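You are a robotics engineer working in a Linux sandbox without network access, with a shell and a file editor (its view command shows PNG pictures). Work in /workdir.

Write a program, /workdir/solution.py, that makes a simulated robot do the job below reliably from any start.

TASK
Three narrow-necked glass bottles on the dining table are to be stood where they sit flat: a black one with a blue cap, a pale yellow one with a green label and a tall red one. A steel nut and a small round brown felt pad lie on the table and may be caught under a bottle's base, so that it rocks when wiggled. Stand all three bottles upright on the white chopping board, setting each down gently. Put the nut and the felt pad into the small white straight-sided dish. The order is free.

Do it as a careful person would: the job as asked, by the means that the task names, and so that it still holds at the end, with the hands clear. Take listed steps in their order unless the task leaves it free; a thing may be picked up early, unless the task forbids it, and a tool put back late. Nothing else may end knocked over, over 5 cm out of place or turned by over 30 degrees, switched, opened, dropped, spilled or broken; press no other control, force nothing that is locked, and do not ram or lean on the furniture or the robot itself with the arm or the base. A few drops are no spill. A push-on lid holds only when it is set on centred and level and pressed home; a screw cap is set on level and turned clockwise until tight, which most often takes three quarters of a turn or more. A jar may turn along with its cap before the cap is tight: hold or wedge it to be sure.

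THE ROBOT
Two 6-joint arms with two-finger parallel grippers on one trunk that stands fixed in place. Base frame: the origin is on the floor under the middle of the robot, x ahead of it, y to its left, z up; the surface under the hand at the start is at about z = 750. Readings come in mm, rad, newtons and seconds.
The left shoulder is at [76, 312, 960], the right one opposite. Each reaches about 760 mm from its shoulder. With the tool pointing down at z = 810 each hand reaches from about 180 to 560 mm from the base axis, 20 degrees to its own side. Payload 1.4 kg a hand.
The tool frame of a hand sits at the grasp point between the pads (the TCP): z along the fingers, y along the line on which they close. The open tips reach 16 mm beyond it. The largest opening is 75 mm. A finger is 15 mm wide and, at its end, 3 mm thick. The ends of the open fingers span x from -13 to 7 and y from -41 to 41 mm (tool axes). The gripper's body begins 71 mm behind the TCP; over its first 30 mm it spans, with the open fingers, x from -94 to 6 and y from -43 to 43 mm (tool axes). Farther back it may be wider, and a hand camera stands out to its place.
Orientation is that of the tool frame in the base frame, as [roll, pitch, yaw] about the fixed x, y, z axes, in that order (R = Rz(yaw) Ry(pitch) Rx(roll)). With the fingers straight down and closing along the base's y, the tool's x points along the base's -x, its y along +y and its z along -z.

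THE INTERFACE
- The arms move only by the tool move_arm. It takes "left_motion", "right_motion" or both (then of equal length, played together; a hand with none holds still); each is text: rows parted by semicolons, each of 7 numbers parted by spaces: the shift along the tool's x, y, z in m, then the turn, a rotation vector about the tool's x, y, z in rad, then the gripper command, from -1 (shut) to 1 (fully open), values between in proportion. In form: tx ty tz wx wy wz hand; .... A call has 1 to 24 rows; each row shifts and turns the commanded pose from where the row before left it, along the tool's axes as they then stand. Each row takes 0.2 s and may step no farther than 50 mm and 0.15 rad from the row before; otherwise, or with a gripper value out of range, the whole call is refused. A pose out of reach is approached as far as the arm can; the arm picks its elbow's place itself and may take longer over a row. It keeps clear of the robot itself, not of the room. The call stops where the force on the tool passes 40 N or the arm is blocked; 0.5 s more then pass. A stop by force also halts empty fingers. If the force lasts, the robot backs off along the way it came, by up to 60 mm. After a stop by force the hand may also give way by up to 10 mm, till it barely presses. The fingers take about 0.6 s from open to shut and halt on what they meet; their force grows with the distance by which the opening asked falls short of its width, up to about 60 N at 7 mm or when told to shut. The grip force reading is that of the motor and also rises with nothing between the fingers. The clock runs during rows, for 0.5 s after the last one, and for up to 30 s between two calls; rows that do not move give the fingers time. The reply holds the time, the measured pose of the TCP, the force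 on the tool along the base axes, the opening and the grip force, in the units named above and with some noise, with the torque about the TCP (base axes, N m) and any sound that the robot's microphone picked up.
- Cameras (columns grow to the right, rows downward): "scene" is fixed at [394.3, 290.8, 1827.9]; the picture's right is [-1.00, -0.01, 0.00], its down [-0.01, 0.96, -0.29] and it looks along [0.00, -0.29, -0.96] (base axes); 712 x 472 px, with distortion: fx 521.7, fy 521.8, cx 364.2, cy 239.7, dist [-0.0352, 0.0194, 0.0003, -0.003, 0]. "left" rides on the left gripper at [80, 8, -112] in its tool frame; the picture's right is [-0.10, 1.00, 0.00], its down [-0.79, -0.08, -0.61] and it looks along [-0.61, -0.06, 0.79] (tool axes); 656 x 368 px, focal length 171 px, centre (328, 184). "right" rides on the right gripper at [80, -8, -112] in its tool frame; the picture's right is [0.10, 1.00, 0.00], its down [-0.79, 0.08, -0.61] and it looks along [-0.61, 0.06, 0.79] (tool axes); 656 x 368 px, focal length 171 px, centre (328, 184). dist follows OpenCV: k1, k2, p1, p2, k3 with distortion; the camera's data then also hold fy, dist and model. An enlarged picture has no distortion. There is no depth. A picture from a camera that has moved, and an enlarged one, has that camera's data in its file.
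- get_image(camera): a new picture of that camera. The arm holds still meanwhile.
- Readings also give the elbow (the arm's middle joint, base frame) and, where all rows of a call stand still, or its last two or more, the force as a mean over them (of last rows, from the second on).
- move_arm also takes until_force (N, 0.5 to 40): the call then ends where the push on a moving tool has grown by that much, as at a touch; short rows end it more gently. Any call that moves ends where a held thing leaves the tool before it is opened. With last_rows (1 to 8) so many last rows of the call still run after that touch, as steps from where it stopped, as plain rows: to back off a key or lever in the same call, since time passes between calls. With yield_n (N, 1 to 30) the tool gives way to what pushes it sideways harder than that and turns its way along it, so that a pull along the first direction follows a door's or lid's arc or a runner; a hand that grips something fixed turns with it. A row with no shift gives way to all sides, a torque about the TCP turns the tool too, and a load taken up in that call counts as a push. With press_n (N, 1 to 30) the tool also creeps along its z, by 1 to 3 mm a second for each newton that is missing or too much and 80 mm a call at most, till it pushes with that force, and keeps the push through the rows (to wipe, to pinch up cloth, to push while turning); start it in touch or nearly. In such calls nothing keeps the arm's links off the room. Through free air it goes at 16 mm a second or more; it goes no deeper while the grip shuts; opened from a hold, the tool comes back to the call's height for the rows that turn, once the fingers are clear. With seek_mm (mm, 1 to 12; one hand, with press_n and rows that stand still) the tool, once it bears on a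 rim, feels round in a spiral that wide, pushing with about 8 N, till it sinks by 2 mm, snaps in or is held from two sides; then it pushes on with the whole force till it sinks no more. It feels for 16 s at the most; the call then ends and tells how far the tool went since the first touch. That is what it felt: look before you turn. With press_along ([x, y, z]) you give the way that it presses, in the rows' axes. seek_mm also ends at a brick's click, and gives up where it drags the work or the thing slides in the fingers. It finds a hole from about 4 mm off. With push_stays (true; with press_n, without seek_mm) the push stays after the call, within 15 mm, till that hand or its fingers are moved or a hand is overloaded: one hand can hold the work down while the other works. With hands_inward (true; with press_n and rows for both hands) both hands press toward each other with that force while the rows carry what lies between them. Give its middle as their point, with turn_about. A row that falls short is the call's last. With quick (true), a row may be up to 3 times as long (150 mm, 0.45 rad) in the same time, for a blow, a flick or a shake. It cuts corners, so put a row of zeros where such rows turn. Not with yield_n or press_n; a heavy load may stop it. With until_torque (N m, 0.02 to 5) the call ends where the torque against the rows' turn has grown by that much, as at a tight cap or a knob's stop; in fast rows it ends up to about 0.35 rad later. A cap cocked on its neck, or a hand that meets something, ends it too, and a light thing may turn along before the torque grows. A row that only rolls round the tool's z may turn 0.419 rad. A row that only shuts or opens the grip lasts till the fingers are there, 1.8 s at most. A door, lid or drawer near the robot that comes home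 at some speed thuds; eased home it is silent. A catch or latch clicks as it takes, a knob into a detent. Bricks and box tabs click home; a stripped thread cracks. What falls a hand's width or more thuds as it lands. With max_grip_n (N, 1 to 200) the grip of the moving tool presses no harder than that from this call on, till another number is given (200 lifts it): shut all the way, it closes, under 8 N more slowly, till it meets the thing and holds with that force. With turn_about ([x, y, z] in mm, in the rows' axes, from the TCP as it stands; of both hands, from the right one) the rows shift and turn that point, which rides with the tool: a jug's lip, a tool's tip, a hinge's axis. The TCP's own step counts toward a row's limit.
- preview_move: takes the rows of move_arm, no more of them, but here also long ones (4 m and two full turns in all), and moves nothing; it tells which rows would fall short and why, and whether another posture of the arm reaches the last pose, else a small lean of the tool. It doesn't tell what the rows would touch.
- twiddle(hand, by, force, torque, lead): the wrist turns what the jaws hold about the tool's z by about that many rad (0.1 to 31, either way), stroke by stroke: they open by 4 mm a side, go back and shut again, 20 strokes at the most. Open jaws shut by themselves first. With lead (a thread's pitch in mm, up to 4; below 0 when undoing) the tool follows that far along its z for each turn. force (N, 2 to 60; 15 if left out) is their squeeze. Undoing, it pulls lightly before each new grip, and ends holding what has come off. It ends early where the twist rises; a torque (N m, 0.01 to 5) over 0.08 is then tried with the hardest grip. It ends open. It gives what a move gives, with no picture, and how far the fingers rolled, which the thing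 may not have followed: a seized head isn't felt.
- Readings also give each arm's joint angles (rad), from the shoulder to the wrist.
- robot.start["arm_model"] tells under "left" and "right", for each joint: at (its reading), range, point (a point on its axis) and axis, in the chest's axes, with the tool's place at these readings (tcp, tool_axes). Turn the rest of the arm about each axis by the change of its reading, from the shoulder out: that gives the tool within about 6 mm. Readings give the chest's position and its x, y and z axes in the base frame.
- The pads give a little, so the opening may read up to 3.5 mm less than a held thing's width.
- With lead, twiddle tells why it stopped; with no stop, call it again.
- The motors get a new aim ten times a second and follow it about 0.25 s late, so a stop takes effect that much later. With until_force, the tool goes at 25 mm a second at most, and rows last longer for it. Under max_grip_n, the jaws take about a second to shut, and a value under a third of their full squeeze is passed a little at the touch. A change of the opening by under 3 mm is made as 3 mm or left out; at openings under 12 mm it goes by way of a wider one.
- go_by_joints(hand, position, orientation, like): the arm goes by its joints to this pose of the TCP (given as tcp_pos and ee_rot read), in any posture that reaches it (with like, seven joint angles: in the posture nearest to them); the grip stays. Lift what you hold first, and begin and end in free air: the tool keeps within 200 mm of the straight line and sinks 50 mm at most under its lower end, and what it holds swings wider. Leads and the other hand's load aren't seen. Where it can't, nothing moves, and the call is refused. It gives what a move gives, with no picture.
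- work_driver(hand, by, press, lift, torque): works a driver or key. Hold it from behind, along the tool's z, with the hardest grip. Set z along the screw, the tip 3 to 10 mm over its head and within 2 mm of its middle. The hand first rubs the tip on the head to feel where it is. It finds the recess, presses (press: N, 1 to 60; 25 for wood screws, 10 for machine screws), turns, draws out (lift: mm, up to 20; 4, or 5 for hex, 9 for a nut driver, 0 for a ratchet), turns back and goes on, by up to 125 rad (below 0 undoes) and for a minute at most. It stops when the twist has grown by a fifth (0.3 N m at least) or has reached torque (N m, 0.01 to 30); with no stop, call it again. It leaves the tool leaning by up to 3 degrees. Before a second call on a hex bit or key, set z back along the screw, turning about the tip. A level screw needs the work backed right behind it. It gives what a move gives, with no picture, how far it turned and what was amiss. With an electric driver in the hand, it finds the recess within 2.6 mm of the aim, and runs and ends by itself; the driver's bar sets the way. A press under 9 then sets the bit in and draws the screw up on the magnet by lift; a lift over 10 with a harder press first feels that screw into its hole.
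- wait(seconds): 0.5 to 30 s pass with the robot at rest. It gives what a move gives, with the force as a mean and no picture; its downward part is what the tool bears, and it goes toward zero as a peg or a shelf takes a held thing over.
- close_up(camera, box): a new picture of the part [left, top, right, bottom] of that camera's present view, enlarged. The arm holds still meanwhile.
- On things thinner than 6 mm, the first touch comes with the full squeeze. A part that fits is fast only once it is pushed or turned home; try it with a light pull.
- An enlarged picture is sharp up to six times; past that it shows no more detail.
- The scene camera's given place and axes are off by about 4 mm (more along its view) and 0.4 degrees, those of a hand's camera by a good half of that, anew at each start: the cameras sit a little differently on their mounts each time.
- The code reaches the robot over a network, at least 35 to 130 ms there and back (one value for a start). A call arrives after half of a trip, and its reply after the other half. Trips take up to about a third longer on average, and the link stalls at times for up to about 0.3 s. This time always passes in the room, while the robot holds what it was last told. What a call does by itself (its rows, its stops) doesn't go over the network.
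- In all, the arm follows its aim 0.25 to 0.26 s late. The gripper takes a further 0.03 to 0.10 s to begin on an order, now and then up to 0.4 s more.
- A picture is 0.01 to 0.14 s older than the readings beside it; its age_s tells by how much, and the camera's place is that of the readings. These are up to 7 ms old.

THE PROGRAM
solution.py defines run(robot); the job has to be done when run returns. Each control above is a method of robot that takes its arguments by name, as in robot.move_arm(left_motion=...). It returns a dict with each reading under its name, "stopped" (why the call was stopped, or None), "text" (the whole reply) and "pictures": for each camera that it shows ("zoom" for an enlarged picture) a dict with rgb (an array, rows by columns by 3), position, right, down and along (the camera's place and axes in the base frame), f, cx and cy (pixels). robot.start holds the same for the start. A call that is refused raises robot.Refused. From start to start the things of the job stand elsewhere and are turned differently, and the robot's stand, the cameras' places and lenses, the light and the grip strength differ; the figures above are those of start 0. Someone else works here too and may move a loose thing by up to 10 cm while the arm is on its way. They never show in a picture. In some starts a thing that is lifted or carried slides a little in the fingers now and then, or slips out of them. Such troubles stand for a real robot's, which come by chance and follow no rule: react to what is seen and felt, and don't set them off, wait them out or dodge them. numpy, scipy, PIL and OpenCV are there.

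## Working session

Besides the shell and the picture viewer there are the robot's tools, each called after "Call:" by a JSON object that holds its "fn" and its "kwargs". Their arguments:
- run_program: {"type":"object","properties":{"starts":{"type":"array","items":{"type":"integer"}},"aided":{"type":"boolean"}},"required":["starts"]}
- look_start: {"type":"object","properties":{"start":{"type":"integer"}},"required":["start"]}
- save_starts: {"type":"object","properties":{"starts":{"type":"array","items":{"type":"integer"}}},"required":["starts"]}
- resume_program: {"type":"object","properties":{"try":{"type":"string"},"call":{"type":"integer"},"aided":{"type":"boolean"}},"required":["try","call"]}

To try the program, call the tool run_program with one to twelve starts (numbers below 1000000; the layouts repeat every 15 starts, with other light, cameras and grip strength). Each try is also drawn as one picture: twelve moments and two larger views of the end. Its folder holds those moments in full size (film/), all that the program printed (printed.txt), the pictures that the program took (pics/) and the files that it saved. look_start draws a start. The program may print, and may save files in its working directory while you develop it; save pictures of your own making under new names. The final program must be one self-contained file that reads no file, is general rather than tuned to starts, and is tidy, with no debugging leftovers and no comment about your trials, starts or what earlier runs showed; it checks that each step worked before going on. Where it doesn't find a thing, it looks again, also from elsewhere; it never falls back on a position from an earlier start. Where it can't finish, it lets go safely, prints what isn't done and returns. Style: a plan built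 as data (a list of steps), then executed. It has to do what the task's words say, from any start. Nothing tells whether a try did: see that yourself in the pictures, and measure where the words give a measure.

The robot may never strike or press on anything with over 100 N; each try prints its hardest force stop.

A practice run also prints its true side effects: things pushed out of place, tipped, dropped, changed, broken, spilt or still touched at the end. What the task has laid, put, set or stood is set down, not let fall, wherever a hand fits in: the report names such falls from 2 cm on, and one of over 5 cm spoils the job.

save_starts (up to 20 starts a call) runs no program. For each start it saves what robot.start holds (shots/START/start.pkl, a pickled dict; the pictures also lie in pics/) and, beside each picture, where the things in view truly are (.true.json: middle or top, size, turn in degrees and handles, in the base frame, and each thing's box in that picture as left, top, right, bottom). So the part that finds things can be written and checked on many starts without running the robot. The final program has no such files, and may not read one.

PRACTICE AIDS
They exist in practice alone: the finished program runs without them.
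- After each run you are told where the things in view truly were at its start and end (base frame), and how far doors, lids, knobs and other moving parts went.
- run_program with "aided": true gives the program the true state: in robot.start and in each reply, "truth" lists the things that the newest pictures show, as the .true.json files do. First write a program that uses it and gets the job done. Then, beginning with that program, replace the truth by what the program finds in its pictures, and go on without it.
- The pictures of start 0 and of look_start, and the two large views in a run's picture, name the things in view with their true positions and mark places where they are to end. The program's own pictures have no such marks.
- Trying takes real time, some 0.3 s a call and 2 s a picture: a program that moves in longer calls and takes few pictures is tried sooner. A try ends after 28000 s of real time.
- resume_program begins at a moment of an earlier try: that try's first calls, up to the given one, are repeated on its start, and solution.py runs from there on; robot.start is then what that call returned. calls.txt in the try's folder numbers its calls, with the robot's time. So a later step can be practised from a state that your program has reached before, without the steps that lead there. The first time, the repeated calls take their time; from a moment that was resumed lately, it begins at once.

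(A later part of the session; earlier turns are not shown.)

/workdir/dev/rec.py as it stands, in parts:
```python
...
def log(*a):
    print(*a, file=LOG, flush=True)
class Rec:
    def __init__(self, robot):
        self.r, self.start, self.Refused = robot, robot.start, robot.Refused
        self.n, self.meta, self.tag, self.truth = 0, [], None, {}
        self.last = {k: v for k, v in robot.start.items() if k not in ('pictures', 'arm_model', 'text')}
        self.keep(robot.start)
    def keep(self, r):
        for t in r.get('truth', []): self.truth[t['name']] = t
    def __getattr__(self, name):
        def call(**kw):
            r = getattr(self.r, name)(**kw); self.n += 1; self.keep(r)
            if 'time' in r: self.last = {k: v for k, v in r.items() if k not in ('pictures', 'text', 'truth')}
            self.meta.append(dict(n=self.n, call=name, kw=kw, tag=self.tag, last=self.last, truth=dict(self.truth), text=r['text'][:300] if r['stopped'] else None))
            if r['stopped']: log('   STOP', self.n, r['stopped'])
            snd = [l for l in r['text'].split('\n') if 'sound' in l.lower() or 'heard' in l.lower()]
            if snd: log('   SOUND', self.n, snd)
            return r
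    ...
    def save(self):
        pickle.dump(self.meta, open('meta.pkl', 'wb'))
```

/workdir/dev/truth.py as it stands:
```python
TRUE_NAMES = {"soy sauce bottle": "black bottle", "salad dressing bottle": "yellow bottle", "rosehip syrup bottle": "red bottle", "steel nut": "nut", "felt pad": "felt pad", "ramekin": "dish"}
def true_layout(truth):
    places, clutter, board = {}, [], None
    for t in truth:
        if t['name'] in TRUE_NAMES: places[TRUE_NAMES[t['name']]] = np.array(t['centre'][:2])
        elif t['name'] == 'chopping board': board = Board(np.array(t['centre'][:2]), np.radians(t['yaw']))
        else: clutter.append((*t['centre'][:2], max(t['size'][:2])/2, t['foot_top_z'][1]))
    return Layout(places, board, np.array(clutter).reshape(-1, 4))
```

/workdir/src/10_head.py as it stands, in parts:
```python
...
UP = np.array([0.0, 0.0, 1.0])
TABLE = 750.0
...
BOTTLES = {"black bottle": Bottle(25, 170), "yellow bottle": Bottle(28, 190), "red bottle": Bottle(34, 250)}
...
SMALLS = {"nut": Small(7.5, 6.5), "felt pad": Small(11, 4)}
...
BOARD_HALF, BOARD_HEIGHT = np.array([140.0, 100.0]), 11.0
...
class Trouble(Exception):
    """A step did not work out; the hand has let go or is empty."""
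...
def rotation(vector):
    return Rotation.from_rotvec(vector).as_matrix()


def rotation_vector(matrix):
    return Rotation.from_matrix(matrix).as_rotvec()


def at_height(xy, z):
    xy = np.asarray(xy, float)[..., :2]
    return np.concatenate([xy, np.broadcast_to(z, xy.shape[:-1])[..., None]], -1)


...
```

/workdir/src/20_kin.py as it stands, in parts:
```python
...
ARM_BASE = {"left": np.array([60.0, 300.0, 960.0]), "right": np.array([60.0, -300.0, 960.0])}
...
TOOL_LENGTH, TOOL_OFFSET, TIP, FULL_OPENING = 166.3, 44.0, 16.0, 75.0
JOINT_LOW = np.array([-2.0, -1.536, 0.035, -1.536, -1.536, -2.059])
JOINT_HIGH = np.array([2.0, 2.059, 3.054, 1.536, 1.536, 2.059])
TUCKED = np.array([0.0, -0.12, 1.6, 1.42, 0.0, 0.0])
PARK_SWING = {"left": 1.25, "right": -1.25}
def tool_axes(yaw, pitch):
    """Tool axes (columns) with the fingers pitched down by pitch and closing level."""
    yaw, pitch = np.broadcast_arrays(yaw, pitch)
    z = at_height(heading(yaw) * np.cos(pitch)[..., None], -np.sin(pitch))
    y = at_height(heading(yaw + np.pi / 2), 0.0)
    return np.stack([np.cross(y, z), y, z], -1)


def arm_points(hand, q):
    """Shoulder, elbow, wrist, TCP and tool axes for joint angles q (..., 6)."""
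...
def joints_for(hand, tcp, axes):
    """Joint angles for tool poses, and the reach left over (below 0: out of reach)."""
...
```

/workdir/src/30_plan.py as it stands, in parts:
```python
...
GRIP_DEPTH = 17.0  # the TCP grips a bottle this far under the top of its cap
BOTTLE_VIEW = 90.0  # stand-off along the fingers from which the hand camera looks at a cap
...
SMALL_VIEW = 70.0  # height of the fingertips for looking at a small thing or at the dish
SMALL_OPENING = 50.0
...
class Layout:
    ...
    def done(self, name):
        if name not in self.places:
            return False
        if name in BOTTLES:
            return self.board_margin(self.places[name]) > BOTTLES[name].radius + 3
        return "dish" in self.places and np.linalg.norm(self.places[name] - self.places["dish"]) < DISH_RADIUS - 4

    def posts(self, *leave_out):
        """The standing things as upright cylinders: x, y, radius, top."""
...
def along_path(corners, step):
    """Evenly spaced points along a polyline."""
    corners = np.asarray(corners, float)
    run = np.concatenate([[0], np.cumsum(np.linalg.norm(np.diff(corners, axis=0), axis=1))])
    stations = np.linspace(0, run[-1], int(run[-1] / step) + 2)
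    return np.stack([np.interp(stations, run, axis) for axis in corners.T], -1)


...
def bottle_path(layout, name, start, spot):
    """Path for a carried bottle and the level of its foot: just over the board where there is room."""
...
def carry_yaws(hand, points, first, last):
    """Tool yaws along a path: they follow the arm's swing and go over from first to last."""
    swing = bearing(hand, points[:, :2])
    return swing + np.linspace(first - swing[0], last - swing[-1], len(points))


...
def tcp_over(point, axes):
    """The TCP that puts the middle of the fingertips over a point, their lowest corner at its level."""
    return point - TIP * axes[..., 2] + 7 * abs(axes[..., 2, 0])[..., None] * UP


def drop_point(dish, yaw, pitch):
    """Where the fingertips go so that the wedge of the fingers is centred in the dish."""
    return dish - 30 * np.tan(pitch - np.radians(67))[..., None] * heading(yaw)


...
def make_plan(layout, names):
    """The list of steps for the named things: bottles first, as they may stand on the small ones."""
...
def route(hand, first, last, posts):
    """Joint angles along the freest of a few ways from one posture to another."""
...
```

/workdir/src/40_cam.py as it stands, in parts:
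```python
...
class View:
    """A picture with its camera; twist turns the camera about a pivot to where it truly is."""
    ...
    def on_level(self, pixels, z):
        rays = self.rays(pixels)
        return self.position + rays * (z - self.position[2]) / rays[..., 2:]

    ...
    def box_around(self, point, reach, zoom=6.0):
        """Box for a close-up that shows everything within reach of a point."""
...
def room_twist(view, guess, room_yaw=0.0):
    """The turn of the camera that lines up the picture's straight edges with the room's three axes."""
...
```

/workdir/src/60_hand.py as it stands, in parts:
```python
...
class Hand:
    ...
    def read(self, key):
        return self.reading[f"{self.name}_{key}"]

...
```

```bash
cd /workdir; cut -c1-190 runs/005_start0/log.txt | sed -n '53,200p' | sed 's/ tw \[[^]]*\]//' | cut -c1-150
```

```text
114 down 16    tcp [619.   84.1 986. ] aim-tcp [ -8.2 -43.6  19. ] F [5.2, 3.2, 0.7] op 31.2 60.0 | [617.0, 105.0, 878.0] 10 [747.0, 1008.0]
115 down 19    tcp [619.8  83.5 985.9] aim-tcp [ -9.  -43.   16.1] F [9.0, 2.5, 2.1] op 31.2 60.3 | [617.0, 105.0, 878.0] 11 [747.0, 1008.0]
116 down 22    tcp [620.5  83.3 985.7] aim-tcp [ -9.7 -42.8  13.3] F [7.4, 3.2, 2.2] op 31.2 60.3 | [617.0, 105.0, 878.0] 11 [747.0, 1009.0]
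117 open       tcp [609.9  41.8 989.1] aim-tcp [ 0.9 -1.3  9.9] F [4.5, -2.6, 0.6] op 60.0 0.0 | [648.0, 11.0, 800.0] 86 [750.0, 850.0]
118 back       tcp [ 532.3   56.  1047.7] aim-tcp [-4.6  1.9  1.4] F [5.9, -1.7, 1.5] op 60.0 0.0 | [786.0, 6.0, 784.0] 90 [743.0, 825.0]
SmallStep(name='nut', hand='left', pick_yaw=np.float64(-1.5371698630511887), pick_pitch=np.float64(1.5707963267948966), drop_yaw=np.float64(-0.7083154
124 view       tcp [397.5 -15.8 840.8] aim-tcp [ 0.5 -0.2 -4.8] F [-8.6, 9.1, -0.2] op 49.9 0.0 | [398.0, -16.0, 753.0] 0 [750.0, 756.0]
129 near       tcp [398.2 -16.5 784.8] aim-tcp [-2.2  2.8 -5.4] F [2.3, -4.0, 0.1] op 49.9 0.0 | [435.0, 39.0, 753.0] 0 [750.0, 756.0]
130 down 8     tcp [426.2  34.2 768.3] aim-tcp [ 6.8  7.  -0.9] F [5.1, -6.6, -0.5] op 49.9 0.1 | [435.0, 39.0, 753.0] 0 [750.0, 756.0]
131 down 4     tcp [426.   34.2 767.8] aim-tcp [ 7.   7.  -4.4] F [0.8, -6.0, 2.2] op 49.9 0.2 | [435.0, 39.0, 753.0] 0 [750.0, 756.0]
132 down 0     tcp [425.9  34.3 767.4] aim-tcp [ 7.1  7.  -8. ] F [2.9, -5.4, 4.3] op 49.9 0.1 | [435.0, 39.0, 753.0] 0 [750.0, 756.0]
133 down -3    tcp [426.   34.3 767.4] aim-tcp [  7.   7. -11.] F [-0.2, -3.2, 4.0] op 49.9 0.1 | [435.0, 39.0, 753.0] 0 [750.0, 756.0]
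134 down -6    tcp [425.9  34.3 767.3] aim-tcp [  7.1   7.  -13.9] F [-0.9, -3.1, 5.4] op 49.7 0.0 | [435.0, 39.0, 753.0] 0 [750.0, 756.0]
135 down -9    tcp [425.9  34.4 767.2] aim-tcp [  7.1   6.9 -16.8] F [0.4, -5.7, 6.1] op 49.7 0.1 | [435.0, 39.0, 753.0] 0 [750.0, 756.0]
137 down       tcp [425.9  34.4 767.2] aim-tcp [  7.1   6.9 -16.8] F [0.4, -5.7, 6.1] op 49.7 0.1 | [435.0, 39.0, 753.0] 0 [750.0, 756.0]
138 shut       tcp [429.9  34.1 766.6] aim-tcp [  3.1   7.1 -16.2] F [1.6, -3.3, 5.3] op 0.0 1.0 | [432.0, 41.0, 753.0] 0 [750.0, 756.0]
139 shut       tcp [429.9  34.1 766.6] aim-tcp [  3.1   7.1 -16.2] F [1.6, -4.2, 5.1] op 0.0 1.1 | [432.0, 41.0, 753.0] 0 [750.0, 756.0]
140 lifted     tcp [431.2  40.5 772.1] aim-tcp [1.8 0.8 7.3] F [3.2, -3.1, -2.5] op 0.0 1.0 | [434.0, 47.0, 753.0] 0 [750.0, 756.0]
144 over       tcp [318.7  81.3 824.1] aim-tcp [-2.2 -0.4  1.5] F [4.4, -3.1, -1.6] op 0.0 2.0 | [434.0, 47.0, 753.0] 0 [750.0, 756.0]
149 over       tcp [317.8  79.3 826.2] aim-tcp [-0.1 -1.8  3.2] F [-0.6, -0.4, -1.5] op 0.0 1.3 | [434.0, 47.0, 753.0] 0 [750.0, 756.0]
150 down 20    tcp [321.  76. 795.] aim-tcp [-3.3  1.5 -5.6] F [-0.6, -0.2, 2.3] op 0.0 1.4 | [434.0, 47.0, 753.0] 0 [750.0, 756.0]
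151 down 12    tcp [320.7  75.6 787.4] aim-tcp [-3.   1.9 -6. ] F [0.7, -0.6, 2.4] op 0.0 0.9 | [434.0, 47.0, 753.0] 0 [750.0, 756.0]
152 down 8     tcp [320.9  74.5 782.1] aim-tcp [-3.2  3.  -4.7] F [1.3, 0.2, 1.8] op 0.0 1.3 | [434.0, 47.0, 753.0] 0 [750.0, 756.0]
153 down 4     tcp [321.   74.5 778.6] aim-tcp [-3.3  3.  -5.2] F [0.4, -0.5, 1.3] op 0.0 0.9 | [434.0, 47.0, 753.0] 0 [750.0, 756.0]
154 down 0     tcp [321.5  73.9 775.1] aim-tcp [-3.8  3.6 -5.7] F [0.8, -0.1, 1.6] op 0.0 1.6 | [434.0, 47.0, 753.0] 0 [750.0, 756.0]
155 open       tcp [320.4  75.2 772.6] aim-tcp [-2.7  2.3 -3.2] F [0.0, 0.5, 1.2] op 7.9 0.0 | [434.0, 47.0, 753.0] 0 [750.0, 756.0]
156 up         tcp [316.   78.7 834.9] aim-tcp [ 1.7 -1.2  4.5] F [0.7, -0.1, -2.8] op 7.9 0.1 | [434.0, 47.0, 753.0] 0 [750.0, 756.0]
156 up         tcp [316.   78.7 834.9] aim-tcp [ 1.7 -1.2  4.5] F [0.7, -0.1, -2.8] op 7.9 0.1 | [325.0, 73.0, 773.0] 0 [750.0, 795.0]
SmallStep(name='felt pad', hand='right', pick_yaw=np.float64(0.1600541072260854), pick_pitch=np.float64(1.5707963267948966), drop_yaw=np.float64(0.953
163 view       tcp [ 507.4 -229.3  842.1] aim-tcp [-1.4  1.3 -6.1] F [1.2, -0.7, 0.3] op 49.9 0.1 | [506.0, -228.0, 752.0] 0 [750.0, 754.0]
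167 near       tcp [ 506.7 -228.2  787.2] aim-tcp [-2.  -0.5 -6.4] F [0.3, 0.1, 1.7] op 49.9 0.1 | [506.0, -228.0, 752.0] 0 [750.0, 754.0]
168 down 8     tcp [ 506.9 -229.   775.4] aim-tcp [-2.2  0.3 -6.6] F [-1.6, 0.9, 1.6] op 49.9 0.1 | [506.0, -228.0, 752.0] 0 [750.0, 754.0]
169 down 4     tcp [ 508.2 -228.6  772.1] aim-tcp [-3.5 -0.1 -7.3] F [0.1, -0.3, 1.1] op 49.9 0.1 | [506.0, -228.0, 752.0] 0 [750.0, 754.0]
170 down 0     tcp [ 506.4 -228.1  766.1] aim-tcp [-1.7 -0.6 -5.3] F [-6.5, -1.7, 1.7] op 49.9 0.0 | [506.0, -228.0, 752.0] 0 [750.0, 754.0]
171 down -3    tcp [ 506.6 -228.   766.3] aim-tcp [-1.9 -0.7 -8.5] F [0.9, 0.5, 2.1] op 49.9 0.2 | [506.0, -228.0, 752.0] 0 [750.0, 754.0]
172 down -6    tcp [ 506.6 -228.2  765.9] aim-tcp [ -1.9  -0.5 -11.1] F [-5.5, -1.4, 3.8] op 49.9 0.0 | [506.0, -228.0, 752.0] 0 [750.0, 754.0]
173 down -9    tcp [ 506.6 -228.   765.9] aim-tcp [ -1.9  -0.7 -14.1] F [-1.1, -0.6, 3.8] op 49.9 0.3 | [506.0, -228.0, 752.0] 0 [750.0, 754.0]
175 down       tcp [ 506.6 -228.   765.9] aim-tcp [ -1.9  -0.7 -14.1] F [-1.1, -0.6, 3.8] op 49.9 0.3 | [506.0, -228.0, 752.0] 0 [750.0, 754.0]
176 shut       tcp [ 507.3 -227.6  766.1] aim-tcp [ -2.6  -1.1 -14.3] F [3.4, 1.0, 4.2] op 21.1 17.5 | [506.0, -227.0, 752.0] 0 [750.0, 754.0]
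177 shut       tcp [ 507.3 -227.5  766.1] aim-tcp [ -2.6  -1.2 -14.3] F [3.6, 0.3, 5.7] op 21.1 16.5 | [506.0, -227.0, 752.0] 0 [750.0, 754.0]
178 lifted     tcp [ 500.5 -229.   771.9] aim-tcp [4.2 0.3 8.9] F [-1.3, -0.7, -1.5] op 21.1 17.2 | [499.0, -228.0, 757.0] 2 [755.0, 759.0]
182 over       tcp [317.2  62.6 829.8] aim-tcp [ 1.5  2.7 -2.8] F [-1.1, -2.0, 0.4] op 21.1 16.0 | [317.0, 68.0, 816.0] 14 [811.0, 821.0]
186 over       tcp [320.7  67.6 826.5] aim-tcp [-0.7 -0.7 -2.6] F [-2.2, -3.9, 0.4] op 21.1 16.7 | [321.0, 73.0, 813.0] 14 [807.0, 818.0]
187 down 20    tcp [321.6  70.8 790. ] aim-tcp [-1.6 -3.9 -6.1] F [0.1, 0.7, 3.1] op 21.1 16.6 | [322.0, 76.0, 776.0] 14 [771.0, 781.0]
188 down 12    tcp [320.7  69.3 781.6] aim-tcp [-0.7 -2.4 -5.7] F [-1.4, -2.0, 1.0] op 21.1 16.9 | [321.0, 75.0, 768.0] 14 [762.0, 773.0]
189 down 8     tcp [321.2  70.1 778.1] aim-tcp [-1.2 -3.2 -6.2] F [-0.7, -0.3, 2.1] op 21.1 17.1 | [321.0, 76.0, 764.0] 14 [759.0, 770.0]
190 down 4     tcp [321.2  70.1 774.1] aim-tcp [-1.2 -3.2 -6.2] F [-0.9, -1.1, 2.2] op 21.1 17.0 | [321.0, 75.0, 760.0] 14 [755.0, 765.0]
191 down 0     tcp [320.3  69.6 772.3] aim-tcp [-0.3 -2.7 -8.4] F [0.1, 0.7, 2.5] op 21.1 16.2 | [321.0, 75.0, 759.0] 14 [753.0, 764.0]
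192 open       tcp [320.9  69.2 771.8] aim-tcp [-0.9 -2.3 -7.9] F [0.7, 0.7, 1.9] op 29.0 0.1 | [321.0, 75.0, 756.0] 0 [754.0, 758.0]
193 up         tcp [317.6  64.  824.3] aim-tcp [2.4 2.9 9.6] F [0.1, -0.1, -2.2] op 29.0 0.3 | [320.0, 75.0, 756.0] 0 [754.0, 758.0]
193 up         tcp [317.6  64.  824.3] aim-tcp [2.4 2.9 9.6] F [0.1, -0.1, -2.2] op 29.0 0.3 | [324.0, 73.0, 773.0] 0 [750.0, 795.0]
```

View /workdir/runs/005_start0/film.png

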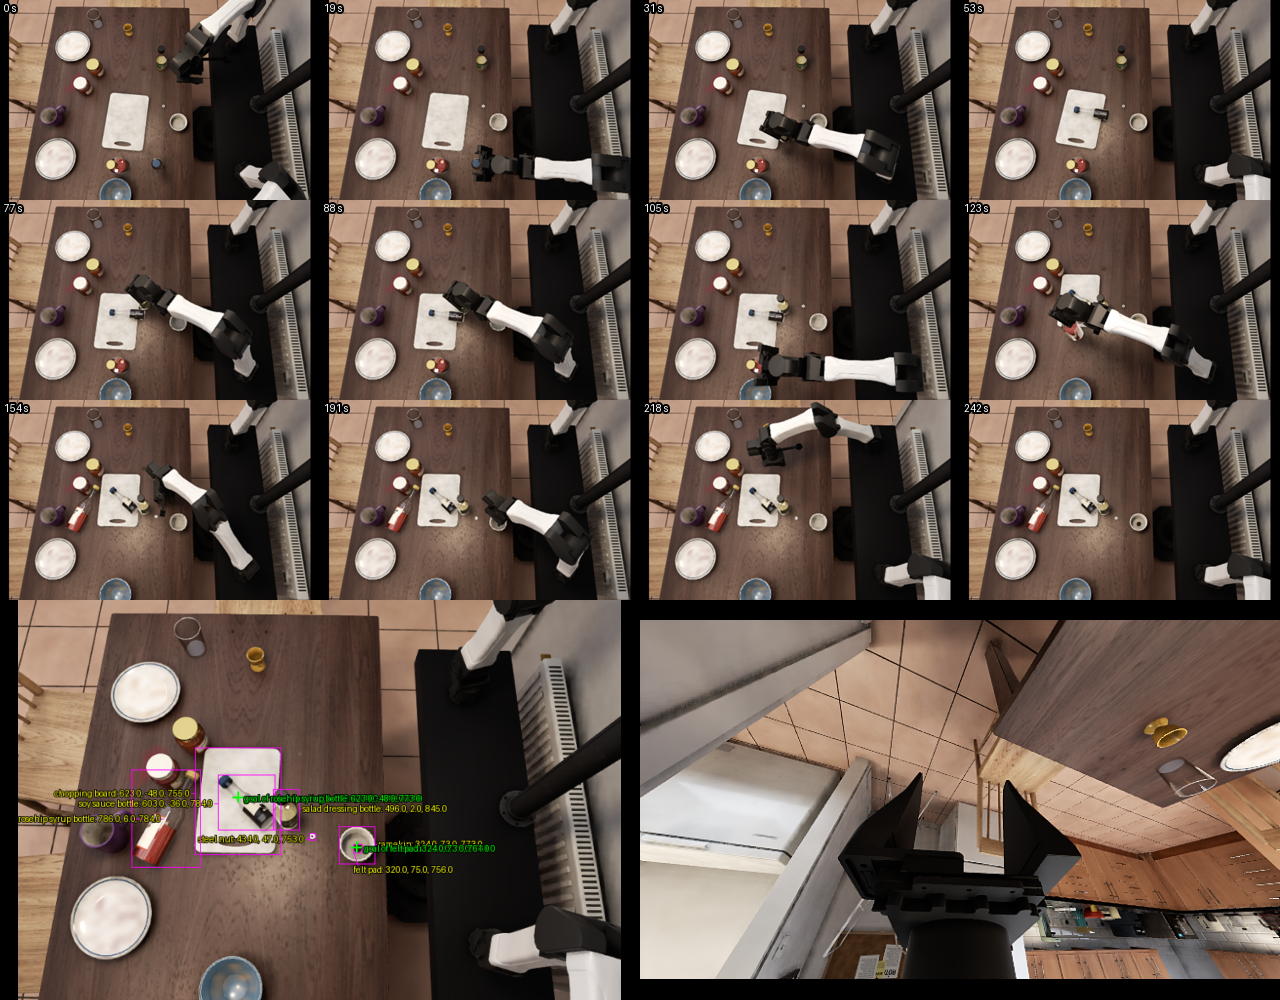

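```bash
cd /workdir; cat > dev/base.py <<'E'
import pickle,json,time,glob,os
for f in ['src/10_head.py','src/20_kin.py','src/30_plan.py','src/40_cam.py','dev/truth.py']: exec(open('/workdir/'+f).read())
np.set_printoptions(precision=2,suppress=True,linewidth=190)
def load_pic(run,n):
    f=glob.glob(f'{run}/pics/{n+1:03d}_*.png')[0]
    p=json.load(open(f[:-4]+'.json')); p['rgb']=cv2.cvtColor(cv2.imread(f),cv2.COLOR_BGR2RGB); return p
def rpose(r,h): return np.array(r[h+'_tcp_pos'],float),Rotation.from_euler('xyz',r[h+'_ee_rot']).as_matrix()
def jac(h,q):
    p,R=arm_points(h,q)[3:]; J=np.zeros((6,6))
    for i in range(6):
        p2,R2=arm_points(h,q+1e-5*np.eye(6)[i])[3:]; J[:3,i]=(p2-p)/1e-5/1000; J[3:,i]=rotation_vector(R2@R.T)/1e-5
    return J
E
cat > dev/t.py <<'E'
exec(open('dev/base.py').read())
M=pickle.load(open('runs/005_start0/meta.pkl','rb')); d=pickle.load(open('shots/0/start.pkl','rb'))
aim={h:rpose(d,h) for h in ARM_BASE}; X=[];Y=[];S=[]
for m in M:
    if m['call']!='move_arm': continue
    for h in ARM_BASE:
        if h+'_motion' in m['kw']:
            p,R=aim[h]; q0=joints_for(h,p,R)[0]
            for row in m['kw'][h+'_motion'].split(';'):
                v=np.array(row.split(),float); p=p+R@v[:3]*1000; R=R@rotation(v[3:6])
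            aim[h]=p,R; qa=joints_for(h,p,R)[0]; qm=joints_for(h,*rpose(m['last'],h))[0]
            tau=jac(h,qm).T@np.r_[m['last'][h+'_force'],m['last'][h+'_torque']]
            X.append(qa-qm);Y.append(-tau)
            if m['n']<32 or 84<m['n']<104 or 160<m['n']<180: print(m['n'],h[0],'q',qm,'dq',((qa-qm)*1000).round().astype(int),'mv',((qa-q0)*1000).round().astype(int),'tau',-tau)
X=np.array(X);Y=np.array(Y)
for i in range(6):
    k=np.polyfit(X[:,i],Y[:,i],1); print(i,k,np.std(Y[:,i]-np.polyval(k,X[:,i])))
E
python3 dev/t.py
```

```text
1 l q [ 1.25 -0.12  1.6   1.43  0.   -0.  ] dq [ 4  3 -2 -6 -1  1] mv [ 607 -211   29  -53  -12 -638] tau [ 0.17 -0.71 -2.3  -1.33  0.12  0.12]
2 r q [-1.24 -0.12  1.6   1.43 -0.    0.01] dq [-7  2  3 -5  3 -6] mv [-1966  -304    45    20     4  -712] tau [-0.29 -0.17 -0.57 -0.33 -0.22 -0.08]
12 l q [-0.07 -0.67  2.71  0.05 -0.01  0.01] dq [-11  -3  13  -4  10  -9] mv [-1335  -553  1125 -1377     0     0] tau [-0.25  0.64  1.06  0.41 -0.12 -0.04]
15 l q [-0.07 -0.36  2.66 -0.15 -0.01 -0.  ] dq [ -4   6 -13  -6   0  -9] mv [   8  318  -73 -199  -13  -12] tau [ 0.02 -0.51 -1.37 -0.77 -0.02 -0.01]
18 l q [-0.08 -0.15  2.6  -0.3  -0.01 -0.01] dq [ -3  11 -11 -17   5  -7] mv [  -4  220  -60 -160    8   -6] tau [-0.26 -0.09 -1.58 -0.95 -0.12 -0.12]
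19 l q [-0.08 -0.14  2.58 -0.3  -0.01 -0.01] dq [ -5  15 -11  -7   8  -7] mv [ -2  12 -25  13   1  -1] tau [-0.04 -0.42 -1.81 -0.93 -0.   -0.06]
20 l q [-0.08 -0.13  2.58 -0.3  -0.01 -0.01] dq [ -5   8   1 -16   9  -6] mv [ -1   3  10 -13   1  -1] tau [-0.73  0.09 -0.14 -0.12 -0.31 -0.12]
21 l q [-0.08 -0.13  2.58 -0.31 -0.   -0.02] dq [-3  7  0 -6  2 -4] mv [0 0 0 0 0 0] tau [-0.06  0.68  0.66  0.2  -0.01  0.03]
22 l q [-0.08 -0.13  2.58 -0.31 -0.   -0.02] dq [-3  7  0 -6  2 -4] mv [0 0 0 0 0 0] tau [-0.12  0.62  0.67  0.22 -0.03 -0.01]
25 l q [-0.07 -0.17  2.55 -0.17 -0.03 -0.  ] dq [  2 -15 -26 -23 -11   7] mv [ 15 -65 -56 120 -40  24] tau [ 0.26 -2.   -2.25 -0.89  0.05  0.06]
26 l q [-0.07 -0.17  2.49 -0.08 -0.03 -0.  ] dq [  1 -13 -35 -51  -7   6] mv [  0   0 -66  66   0   0] tau [ 0.46 -2.05 -3.18 -1.49  0.18  0.08]
27 l q [-0.07 -0.17  2.48 -0.08 -0.03 -0.  ] dq [  4  -5 -33 -59  -7   7] mv [  0  14 -11  -3   0   0] tau [-0.02 -1.71 -2.94 -1.4  -0.04 -0.03]
28 l q [-0.07 -0.16  2.48 -0.08 -0.04 -0.  ] dq [  2 -10 -33 -57  -6   7] mv [ 3  0  0  0 -2  1] tau [ 0.23 -1.86 -3.23 -1.62  0.08  0.07]
30 l q [-0.35  0.41  1.84  0.03 -0.   -0.01] dq [  -5  -10  -32 -102  -15  -10] mv [-291  572 -641   60   27  -25] tau [-0.5  -2.48 -4.87 -2.8  -0.22 -0.04]
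87 l q [-0.04  0.16  1.86  0.13 -0.01 -0.  ] dq [ -2  13 -19  -1   0  -6] mv [   4  201 -148   -9   -8  -11] tau [ 0.26 -0.33 -1.35 -0.89  0.07  0.01]
90 l q [-0.04  0.31  1.75  0.09 -0.01 -0.01] dq [  0  14 -14 -11  -4  -7] mv [   1  145 -101  -45   -4   -2] tau [-0.38 -0.6  -1.87 -1.21 -0.15 -0.06]
91 l q [-0.04  0.32  1.72  0.09 -0.01 -0.01] dq [  1  15 -10  -5  -2  -8] mv [ -2  17 -26   9   2  -1] tau [ 0.01 -0.35 -1.67 -1.1  -0.02 -0.03]
92 l q [-0.04  0.32  1.73  0.08 -0.01 -0.01] dq [  2  15   3 -10  -6  -5] mv [  1  -2  16 -14  -1   1] tau [-0.13  0.43  0.22  0.01 -0.04 -0.04]
93 l q [-0.04  0.32  1.75  0.07 -0.01 -0.01] dq [  1  12   5 -12  -4  -6] mv [  0  -3  21 -18   0   0] tau [-0.29  1.38  1.35  0.56 -0.11 -0.04]
94 l q [-0.04  0.32  1.75  0.06 -0.01 -0.01] dq [ 2 13  3 -9 -5 -3] mv [0 0 0 0 0 0] tau [-0.42  0.73  0.46  0.08 -0.2  -0.06]
95 l q [-0.04  0.32  1.75  0.06 -0.01 -0.01] dq [ 1 13  3 -9 -3 -4] mv [0 0 0 0 0 0] tau [ 0.02  0.58  0.46  0.12 -0.06 -0.07]
98 l q [-0.04  0.32  1.7   0.16 -0.01 -0.01] dq [  3  -8 -20 -15  -9  -2] mv [  1 -20 -65  84  -3   1] tau [-0.64 -1.55 -1.91 -0.86 -0.2  -0.09]
99 l q [-0.04  0.33  1.64  0.27 -0.01 -0.01] dq [  2 -15 -41 -52  -7  -2] mv [  1   7 -89  82  -1   0] tau [ 0.18 -3.87 -5.6  -3.01  0.02  0.01]
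100 l q [-0.04  0.36  1.58  0.32 -0.01 -0.01] dq [  2 -10 -41 -74  -6  -3] mv [ -1  34 -53  19   1  -1] tau [ 0.24 -2.35 -3.68 -2.16  0.06 -0.04]
101 l q [-0.04  0.36  1.58  0.32 -0.01 -0.01] dq [  2 -10 -41 -74  -6  -3] mv [0 0 0 0 0 0] tau [ 0.35 -2.81 -3.79 -2.11  0.07 -0.03]
103 l q [-0.37  0.74  1.02  0.47  0.07  0.05] dq [-26 -19 -35 -45 -98 -71] mv [-358  372 -562  180  -10   -5] tau [-2.44 -3.16 -3.88 -2.52 -1.06 -0.75]
161 r q [ 0.16  1.01  0.86  1.26  0.   -0.  ] dq [  3   3  19 -17  -1   4] mv [1410 1137 -717 -179    0    0] tau [ 0.45  0.16  0.25  0.15  0.16 -0.01]
164 r q [ 0.16  1.09  0.93  1.14  0.01 -0.01] dq [-2 16 -6  2  4 -5] mv [  -5   86   40 -100   18  -15] tau [ 0.42  0.05 -0.58 -0.76  0.2   0.06]
165 r q [ 0.16  1.09  0.95  1.12  0.01 -0.01] dq [-2 17 -5  2  4 -5] mv [ -1  -1  23 -22   0  -1] tau [ 0.04  0.75  0.39 -0.04  0.04 -0.06]
168 r q [ 0.15  1.11  0.94  1.11  0.01 -0.01] dq [ 1 11  7 -9  0  5] mv [  0  23   4 -23  -3   9] tau [-0.51  0.38 -0.17 -0.47 -0.17 -0.06]
169 r q [ 0.15  1.12  0.95  1.09  0.01 -0.01] dq [ 0 12  9 -7  1  4] mv [  0   6   4 -10   0   0] tau [ 0.13  0.47  0.22 -0.06  0.09  0.02]
170 r q [ 0.16  1.13  0.95  1.08  0.01 -0.01] dq [-1  9  6 -7  0  5] mv [  0   6   4 -10   0   0] tau [ 0.28 -0.54 -1.7  -1.67  0.12  0.04]
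171 r q [ 0.16  1.13  0.96  1.08  0.01 -0.01] dq [ -2  16   6 -12   1   4] mv [ 0  5  3 -8  0  0] tau [-0.19  1.1   0.71  0.13 -0.1   0.01]
172 r q [ 0.16  1.13  0.95  1.08  0.01 -0.01] dq [ -1  18  13 -23   1   5] mv [ 0  5  2 -7  0  0] tau [ 0.19  0.57 -0.97 -1.52  0.06  0.06]
173 r q [ 0.16  1.13  0.95  1.08  0.01 -0.01] dq [ -2  23  15 -30   1   4] mv [ 0  5  2 -7  0  0] tau [ 0.19  1.4   0.36 -0.49  0.03  0.02]
176 r q [ 0.16  1.13  0.95  1.08  0.01 -0.01] dq [ -2  24  13 -26   1   2] mv [0 0 0 0 0 0] tau [-0.19  2.48  1.87  0.61 -0.13 -0.03]
177 r q [ 0.16  1.13  0.95  1.08  0.01 -0.01] dq [ -2  24  13 -26   1   2] mv [0 0 0 0 0 0] tau [ 0.14  3.12  2.17  0.54 -0.01 -0.  ]
178 r q [ 0.16  1.13  0.94  1.12  0.01 -0.  ] dq [ -1 -11 -18  14  -1   8] mv [  0 -39 -41  84  -4  15] tau [ 0.17 -0.88 -0.68 -0.23  0.09  0.07]
0 [76.73 -0.02] 0.34317686927114155
1 [42.78 -0.08] 1.1927229234909749
2 [80.36 -0.16] 0.9810568983037187
3 [ 4.2  -0.12] 1.0879478821265764
4 [10.21  0.02] 0.14250525321406665
5 [10.4  -0.01] 0.07841951881559626
```

```bash
cd /workdir; cat > src/60_hand.py <<'E'
# ---------------------------------------------------------------- moving a hand

STIFFNESS = np.array([80.0, 80.0, 80.0, 10.0, 10.0, 10.0])  # N m a rad
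DEAD_BAND = np.array([5.0, 12.0, 12.0, 5.0, 5.0, 6.0]) / 1000  # rad by which friction holds a joint back


def sag_per_newton(hand, q):
    """How far each joint's command has to lead for one newton hanging from the TCP."""
    height = arm_points(hand, q + 1e-4 * np.vstack([np.zeros(6), np.eye(6)]))[3][:, 2]
    return (height[1:] - height[0]) / 0.1 / STIFFNESS


class Hand:
    """One arm.  Poses given to it are true ones: it allows for sag, friction and the twist of its readings."""

    def __init__(self, robot, name):
        self.robot, self.name, self.reading = robot, name, robot.start
        self.twist = np.eye(3)  # from the tool's axes as read to the true ones
        self.load = 0.0  # newtons that the arm is told to bear
        self.opening = FULL_OPENING
        self.sync()

    def sync(self):
        self.aim, self.goal = self.read_pose(), self.joints
        self.offset, self.drift = np.zeros(6), np.zeros(6)

    def read(self, key):
        return self.reading[f"{self.name}_{key}"]

    def read_pose(self):
        return np.array(self.read("tcp_pos"), float), Rotation.from_euler("xyz", self.read("ee_rot")).as_matrix()

    @property
    def tcp(self):
        return self.read_pose()[0]

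    @property
    def axes(self):
        return self.twist @ self.read_pose()[1]

    @property
    def joints(self):
        return joints_for(self.name, *self.read_pose())[0]

    def deflection(self):
        return joints_for(self.name, *self.aim)[0] - self.joints - DEAD_BAND * self.drift

    def borne(self):
        """The weight that hangs from the hand, told by how far the joints give; below 0 it presses down."""
        sag = sag_per_newton(self.name, self.joints) / DEAD_BAND
        return sag @ ((self.deflection() - self.offset) / DEAD_BAND) / (sag @ sag)

    def send(self, rows, **options):
        """Run rows of shift (mm) and turn."""
        grip = 2 * self.opening / FULL_OPENING - 1
        text = "; ".join(" ".join(f"{v:.6f}" for v in (*row[:3] / 1000, *row[3:], grip)) for row in rows)
        self.reading = self.robot.move_arm(**{f"{self.name}_motion": text}, **options)
        if self.reading["stopped"]:
            self.sync()
            raise Trouble(f"the {self.name} arm was stopped: {self.reading['stopped']}")

    def follow(self, way, speed, load=None):
        """Pass through joint angles, easing in and out, while the load goes over to a new value."""
        way = np.vstack([self.goal, way])
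        loads = np.linspace(self.load, self.load if load is None else load, len(way))
        points, axes = arm_points(self.name, way)[3:]
        turns = Rotation.from_matrix(axes)
        effort = np.max([np.linalg.norm(np.diff(points, axis=0), axis=1) / (0.2 * speed), abs(np.diff(loads)) / 0.8,
                         (turns[:-1].inv() * turns[1:]).magnitude() / np.clip(speed / 1200, 0.03, 0.115)], 0)
        run = np.concatenate([[0], np.cumsum(effort + 1e-6)])
        calls = int(np.ceil(run[-1] / 22))
        count = int(np.ceil(run[-1] / calls)) + (2 if run[-1] > 2 else 1)
        pace = np.minimum(3, np.minimum(np.arange(1, count + 1), np.arange(count, 0, -1)))
        self.goal = self.joints
        for call in range(calls):
            rows = []
            for station in (call + np.cumsum(pace) / pace.sum()) / calls * run[-1]:
                q = np.array([np.interp(station, run, joint) for joint in way.T])
                self.drift = np.clip(self.drift + (q - self.goal) / 0.002, -1, 1)
                self.goal, self.load = q, np.interp(station, run, loads)
                lead = self.offset + DEAD_BAND * self.drift + self.load * sag_per_newton(self.name, q)
                point, frame = arm_points(self.name, q + lead)[3:]
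                rows.append(np.concatenate([(point - self.aim[0]) @ self.aim[1], rotation_vector(self.aim[1].T @ frame)]))
                self.aim = point, frame
            self.send(rows)

    def learn(self):
        """In free air: take up what the model of the joints leaves over."""
        if self.load:
            self.load = max(0.01, self.borne())
        self.offset = np.clip(self.deflection() - self.load * sag_per_newton(self.name, self.joints), -0.03, 0.03)

    def move(self, points, axes, speed=120, load=None):
        """Straight lines through poses, the last of which may be in touch with something."""
        points = np.vstack([arm_points(self.name, self.goal)[3], points])
        axes = np.broadcast_to(self.twist.T @ axes, (len(points) - 1, 3, 3))
        turns = Rotation.from_matrix(np.concatenate([[arm_points(self.name, self.goal)[4]], axes]))
        stations = np.linspace(0, len(points) - 1, max(9, 3 * len(points)))[1:]
        dense = np.stack([np.interp(stations, range(len(points)), axis) for axis in points.T], -1)
        way, slack = joints_for(self.name, dense, Slerp(range(len(points)), turns)(stations).as_matrix())
        if slack.min() < -3:
            raise Trouble(f"that is out of the {self.name} arm's reach")
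        self.follow(np.clip(way, JOINT_LOW + 0.02, JOINT_HIGH - 0.02), speed, load)

    def go(self, points, axes, speed=120, tolerance=np.inf):
        """A move that ends in free air, corrected until it is within tolerance of its end."""
        self.move(points, axes, speed)
        self.learn()
        point, axes = np.reshape(points, (-1, 3))[-1], np.reshape(axes, (-1, 3, 3))[-1]
        for _ in range(3):
            if np.linalg.norm(point - self.tcp) < tolerance:
                break
            self.move(point, axes, 40)
            self.learn()

    def set_grip(self, opening, force=200):
        """Open or shut the fingers; returns the opening that they came to."""
        self.opening = float(np.clip(opening, 0, FULL_OPENING))
        self.send(np.zeros((2, 6)), max_grip_n=force)
        return self.read("opening")

    def travel(self, q, posts):
        """Go to a posture by the joints, round or over the posts."""
        self.twist = np.eye(3)
        self.follow(route(self.name, self.goal, q, posts)[1:], 200)
        self.learn()

    def park(self, posts):
        self.travel(np.concatenate([[PARK_SWING[self.name]], TUCKED[1:]]), posts)

    def look(self):
        """A picture of the hand camera, which also tells how the hand is truly turned."""
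        picture = self.robot.get_image(camera=self.name)["pictures"][self.name]
        self.twist = room_twist(View(picture), self.twist)
        return View(picture, self.twist, self.tcp)

    def close_up(self, view, point, reach):
        picture = self.robot.close_up(camera=self.name, box=view.box_around(point, reach))["pictures"]["zoom"]
        return View(picture, self.twist, self.tcp)


E
python3 - <<'E'
s=open('/workdir/dev/rec.py').read()
s=s.replace("r = getattr(self.r, name)(**kw); self.n += 1;","t0 = time.time(); r = getattr(self.r, name)(**kw); self.spent[name] = self.spent.get(name, 0)+time.time()-t0; self.n += 1;")
s=s.replace("self.keep(robot.start)\n    def keep","self.keep(robot.start); self.spent = {}; self.t0 = time.time()\n    def keep")
s=s.replace("        pickle.dump(self.meta","        log('real', round(time.time()-self.t0), {k: round(v) for k, v in self.spent.items()}, 'calls', self.n)\n        pickle.dump(self.meta")
open('/workdir/dev/rec.py','w').write(s)
E
cat > dev/e3.py <<'E'
INV = {v: k for k, v in TRUE_NAMES.items()}
def run(robot):
    robot = Rec(robot)
    try: main(robot)
    finally: robot.save()
def main(robot):
    hands = {h: Hand(robot, h) for h in ARM_BASE}
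    T = lambda n: robot.truth[INV[n]]
    def st(hand, tag, name):
        t = T(name)
        log(f'{robot.n:3d} {tag:8s}', hand.tcp, 'err', hand.tcp-arm_points(hand.name, hand.goal)[3], ((hand.joints-hand.goal)*1000).round().astype(int), f'w {hand.load:.1f} {hand.borne():.1f} op', hand.read('opening'), 'tw', np.degrees(rotation_vector(hand.twist)), '|', np.array(t['centre']).astype(int), t['tilt'])
    def survey(tiles):
        robot.tag = 'scene'
        v = View(robot.get_image(camera='scene')['pictures']['scene'])
        if tiles:
            robot.tag = 'tile'
            for x in range(0, 712-230, 158):
                for y in range(0, 472-150, 105):
                    P = v.on_level(np.array([[x+i*237, y+j*157] for i in (.25, .5, .75) for j in (.25, .5, .75)], float), TABLE)
                    if np.any((P[:, 0] > 260) & (P[:, 0] < 600) & (abs(P[:, 1]+20) < 360)):
                        robot.close_up(camera='scene', box=[x, y, x+237, y+157])
        return true_layout(list(robot.truth.values()))
    for h in hands.values():
        q = h.joints
        h.follow(along_path([q, np.r_[q[0], TUCKED[1:]], np.r_[PARK_SWING[h.name], TUCKED[1:]]], .06)[1:], 200)
    layout = survey(True)
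    todo = [*BOTTLES, *SMALLS]
    for _ in range(8):
        plan = make_plan(layout, [n for n in todo if not layout.done(n) and T(n)['tilt'] < 30 or n in SMALLS and not layout.done(n)])
        if not plan: break
        s = plan[0]
        log(s.name, s.hand, np.round(np.degrees([v for v in s[2:6] if np.ndim(v) == 0])), s[5] if np.ndim(s[5]) else '', round(s.cost))
        hand = hands[s.hand]; name = s.name
        try:
          if name in BOTTLES:
            H = BOTTLES[name].height
            axes = tool_axes(s.pick_yaw, s.pitch)
            goal = lambda: at_height(T(name)['centre'], T(name)['foot_top_z'][1]-GRIP_DEPTH)
            g = goal()
            def check():
                if np.linalg.norm(goal()-g) > 8: raise Trouble('moved')
            hand.travel(joints_for(s.hand, g-BOTTLE_VIEW*axes[:, 2], axes)[0], layout.posts())
            robot.tag = ('cap_far', name); v = hand.look(); hand.close_up(v, g, 70); st(hand, 'view', name); check()
            hand.go(g-40*axes[:, 2], axes)
            robot.tag = ('cap_near', name); hand.close_up(hand.look(), g, 40); st(hand, 'near', name); check()
            hand.go(g, axes, 60); st(hand, 'at', name); check()
            hand.go(g, axes, 60, 2); st(hand, 'at', name); check()
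            robot.tag = ('cap_at', name); hand.close_up(hand.look(), g, 40)
            hand.set_grip(0); st(hand, 'shut', name)
            g = hand.tcp; axes = hand.axes
            load = 2.
            for k in range(8):
                hand.move(g+5*UP, axes, 40, load); st(hand, 'take', name)
                if hand.tcp[2]-g[2] > 3: break
                load = hand.borne()+1
            hand.learn()
            _, level, path = bottle_path(layout, name, g[:2], s.spot)
            pts = at_height(along_path(path, 20), g[2]+level-TABLE)
            hand.go(pts[0], axes, 50, 4); st(hand, 'lifted', name)
            robot.tag = ('cap_lifted', name); v = hand.look(); st(hand, 'lifted', name)
            turn = lambda yaw: rotation((np.asarray(yaw)[..., None]-s.pick_yaw)*UP)@axes
            hand.go(pts, turn(carry_yaws(s.hand, pts, s.pick_yaw, s.place_yaw)), 100); st(hand, 'carried', name)
            robot.tag = ('cap_over', name); v = hand.look(); hand.close_up(v, hand.tcp, 40); st(hand, 'over', name)
            robot.tag = ('scene_over', name); robot.get_image(camera='scene')
            axes = turn(s.place_yaw)
            hand.go(pts[-1], axes, 40, 3); st(hand, 'righted', name)
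            down = at_height(pts[-1], g[2]+BOARD_HEIGHT)
            hand.move(down, axes, 15); st(hand, 'down', name)
            hand.move(down, axes, 15, 0.); st(hand, 'unloaded', name)
            hand.set_grip(60); st(hand, 'open', name)
            hand.go(hand.tcp-BOTTLE_VIEW*axes[:, 2], axes, 80); st(hand, 'back', name)
          else:
            axes = tool_axes(s.pick_yaw, s.pick_pitch)
            c = np.array(T(name)['centre'])
            def check():
                if np.linalg.norm(T(name)['centre']-c) > 8: raise Trouble('moved')
            goal = lambda up: tcp_over(at_height(c, TABLE+up), axes)
            hand.opening = SMALL_OPENING
            hand.travel(joints_for(s.hand, goal(SMALL_VIEW), axes)[0], layout.posts())
            robot.tag = ('small_far', name); v = hand.look(); hand.close_up(v, c, 60); st(hand, 'view', name); check()
            hand.go(goal(15), axes, 80, 2)
            robot.tag = ('small_near', name); v = hand.look(); hand.close_up(v, c, 25); st(hand, 'near', name); check()
            g = goal(0)
            hand.move(goal(-7), axes, 25); st(hand, 'down', name); check()
            robot.tag = ('small_down', name); v = hand.look(); hand.close_up(v, c, 25)
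            hand.set_grip(0, 20); st(hand, 'shut', name)
            hand.go(g+20*UP, axes, 50); st(hand, 'lifted', name)
            robot.tag = ('small_held', name); v = hand.look(); hand.close_up(v, hand.tcp+14*axes[:, 2], 25)
            hand.go(g+60*UP, axes, 80)
            axes = tool_axes(s.drop_yaw, s.drop_pitch)
            goal = lambda up: tcp_over(at_height(drop_point(np.array(T('dish')['centre'][:2]), s.drop_yaw, s.drop_pitch), TABLE+up), axes)
            hand.go(goal(60), axes, 120); st(hand, 'over', name)
            robot.tag = ('dish_over', name); v = hand.look(); hand.close_up(v, np.array(T('dish')['centre']), 70)
            hand.go(goal(52), axes, 40, 2); st(hand, 'over', name)
            hand.move(goal(5), axes, 40); st(hand, 'down', name)
            hand.set_grip(hand.read('opening')+7); st(hand, 'open', name)
            hand.go(goal(70), axes, 80); st(hand, 'up', name); st(hand, 'up', 'dish')
            robot.tag = ('dish_after', name); v = hand.look(); hand.close_up(v, np.array(T('dish')['centre']), 60)
        except Trouble as e:
            log('TROUBLE', e); st(hand, 'trouble', name)
            robot.tag = ('trouble', name); hand.look(); robot.get_image(camera='scene')
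            hand.move(hand.tcp, hand.axes, 40, 0.); st(hand, 'trouble', name)
            hand.set_grip(60); hand.go(hand.tcp-70*hand.axes[:, 2], hand.axes); st(hand, 'trouble', name)
        hand.opening = 75
        hand.park(true_layout(list(robot.truth.values())).posts())
        layout = survey(False)
    survey(True)
E
cat > dev/mk3.sh <<'E'
cd /workdir; cat src/10_head.py src/20_kin.py src/30_plan.py src/40_cam.py src/60_hand.py dev/truth.py dev/rec.py dev/e3.py > solution.py; python3 -m py_compile solution.py; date
E
sh dev/mk3.sh
```

```text
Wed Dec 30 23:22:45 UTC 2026
```

Call:
{"fn": "run_program", "kwargs": {"starts": [1,2], "aided": true}}

```text
start 1: the program crashed; ended at 28 s after 27 calls; force stops 0; side effects: none; picture: runs/006_start1/film.png
truly, at the start (base frame, mm): soy sauce bottle middle [414.0, 216.0, 835.0], turned 46.0 degrees; chopping board middle [633.0, 58.0, 755.0], turned 3.0 degrees; steel nut middle [328.0, 60.0, 753.0], turned 49.0 degrees; ramekin middle [312.0, -130.0, 773.0], turned -10.0 degrees; salad dressing bottle middle [330.0, -327.0, 845.0], turned -176.0 degrees; felt pad middle [488.0, -301.0, 752.0], turned -66.0 degrees; rosehip syrup bottle middle [553.0, 230.0, 875.0], turned 31.0 degrees; used cereal bowl middle [600.0, 400.0, 780.0], turned -90.0 degrees
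truly, at the end (base frame, mm): soy sauce bottle middle [414.0, 216.0, 835.0], turned 46.0 degrees; chopping board middle [633.0, 58.0, 755.0], turned 3.0 degrees; steel nut middle [328.0, 60.0, 753.0], turned 49.0 degrees; ramekin middle [312.0, -130.0, 773.0], turned -10.0 degrees; salad dressing bottle middle [330.0, -327.0, 845.0], turned -176.0 degrees; felt pad middle [488.0, -301.0, 752.0], turned -66.0 degrees; rosehip syrup bottle middle [553.0, 230.0, 875.0], turned 31.0 degrees
Traceback (most recent call last):
  File "solution.py", line 662, in run
    try: main(robot)
         ~~~~^^^^^^^
  File "solution.py", line 717, in main
    hand.go(pts[0], axes, 50, 4); st(hand, 'lifted', name)
    ~~~~~~~^^^^^^^^^^^^^^^^^^^^^
  File "solution.py", line 590, in go
    self.move(points, axes, speed)
    ~~~~~~~~~^^^^^^^^^^^^^^^^^^^^^
  File "solution.py", line 586, in move
    self.follow(np.clip(way, JOINT_LOW + 0.02, JOINT_HIGH - 0.02), speed, load)
    ~~~~~~~~~~~^^^^^^^^^^^^^^^^^^^^^^^^^^^^^^^^^^^^^^^^^^^^^^^^^^^^^^^^^^^^^^^^
  File "solution.py", line 568, in follow
    self.send(rows)
    ~~~~~~~~~^^^^^^
  File "solution.py", line 540, in send
    self.reading = self.robot.move_arm(**{f"{self.name}_motion": text}, **options)
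                   ~~~~~~~~~~~~~~~~~~~^^^^^^^^^^^^^^^^^^^^^^^^^^^^^^^^^^^^^^^^^^^^
  File "solution.py", line 648, in call
    t0 = time.time(); r = getattr(self.r, name)(**kw); self.spent[name] = self.spent.get(name, 0)+time.time()-t0; self.n += 1; self.keep(r)
                          ~~~~~~~~~~~~~~~~~~~~~^^^^^^
Refused: row 1 steps farther than a row can; nothing moved

start 2: the program ran to its end; ended at 197 s after 170 calls; force stops 0; side effects: none; picture: runs/006_start2/film.png
truly, at the start (base frame, mm): soy sauce bottle middle [404.0, 244.0, 835.0], turned 100.0 degrees; chopping board middle [590.0, -30.0, 755.0], turned -90.0 degrees; steel nut middle [277.0, 132.0, 753.0], turned 101.0 degrees; ramekin middle [395.0, 31.0, 773.0], turned -24.0 degrees; salad dressing bottle middle [389.0, -339.0, 845.0], turned 61.0 degrees; felt pad middle [400.0, -110.0, 752.0], turned -23.0 degrees; rosehip syrup bottle middle [505.0, 256.0, 875.0], turned 96.0 degrees; used cereal bowl middle [600.0, 400.0, 780.0], turned -90.0 degrees
truly, at the end (base frame, mm): soy sauce bottle middle [548.0, 56.0, 846.0], turned 82.0 degrees; chopping board middle [590.0, -30.0, 755.0], turned -90.0 degrees; steel nut middle [387.0, 37.0, 757.0], turned 101.0 degrees; ramekin middle [395.0, 31.0, 773.0], turned -24.0 degrees; salad dressing bottle middle [550.0, -59.0, 856.0], turned 94.0 degrees; felt pad middle [395.0, 23.0, 759.0], turned -3.0 degrees; rosehip syrup bottle middle [632.0, 7.0, 886.0], turned 74.0 degrees
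```

```bash
cd /workdir; cat runs/*_start1/log.txt | tr -s ' '
```

```text
yellow bottle right [40. -6. 31.] [583.2 15.3] 11
 14 view [ 260.9 -317.9 1004.6] err [-0.5 2.2 23.7] [ 2 23 -97 69 10 3] w 0.0 2.2 op 74.9 tw [-1.1 -0.3 -0.7] | [ 330 -327 845] 0
 17 near [ 260.8 -317.9 1004.5] err [-38.7 6.1 55.8] [ 28 -172 -183 341 -31 14] w 0.0 20.5 op 74.9 tw [-1.2 -0.4 -0.2] | [ 330 -327 845] 0
 18 at [ 260.7 -317.9 1001. ] err [-69.3 9.1 78. ] [ 19 -364 -212 569 -18 1] w 0.0 34.5 op 74.9 tw [-1.2 -0.4 -0.2] | [ 330 -327 845] 0
 22 at [ 260.3 -318.4 1001.3] err [-69.7 8.6 78.3] [ -5 -367 -211 570 10 -5] w 0.0 34.5 op 74.9 tw [-1.2 -0.4 -0.2] | [ 330 -327 845] 0
 25 shut [ 260.6 -317.4 1001.3] err [-69.4 9.6 78.3] [ 5 -367 -211 569 3 0] w 0.0 34.4 op 0.0 tw [-1.1 -0.4 -0.3] | [ 330 -327 845] 0
 26 take [ 203.4 -306.5 1103.2] err [-57.2 10.9 96.9] [ 80 -82 -390 381 -53 41] w 2.0 22.6 op 0.0 tw [-1.1 -0.4 -0.3] | [ 330 -327 845] 0
real 41 {'move_arm': 31, 'get_image': 3, 'close_up': 6} calls 26
```

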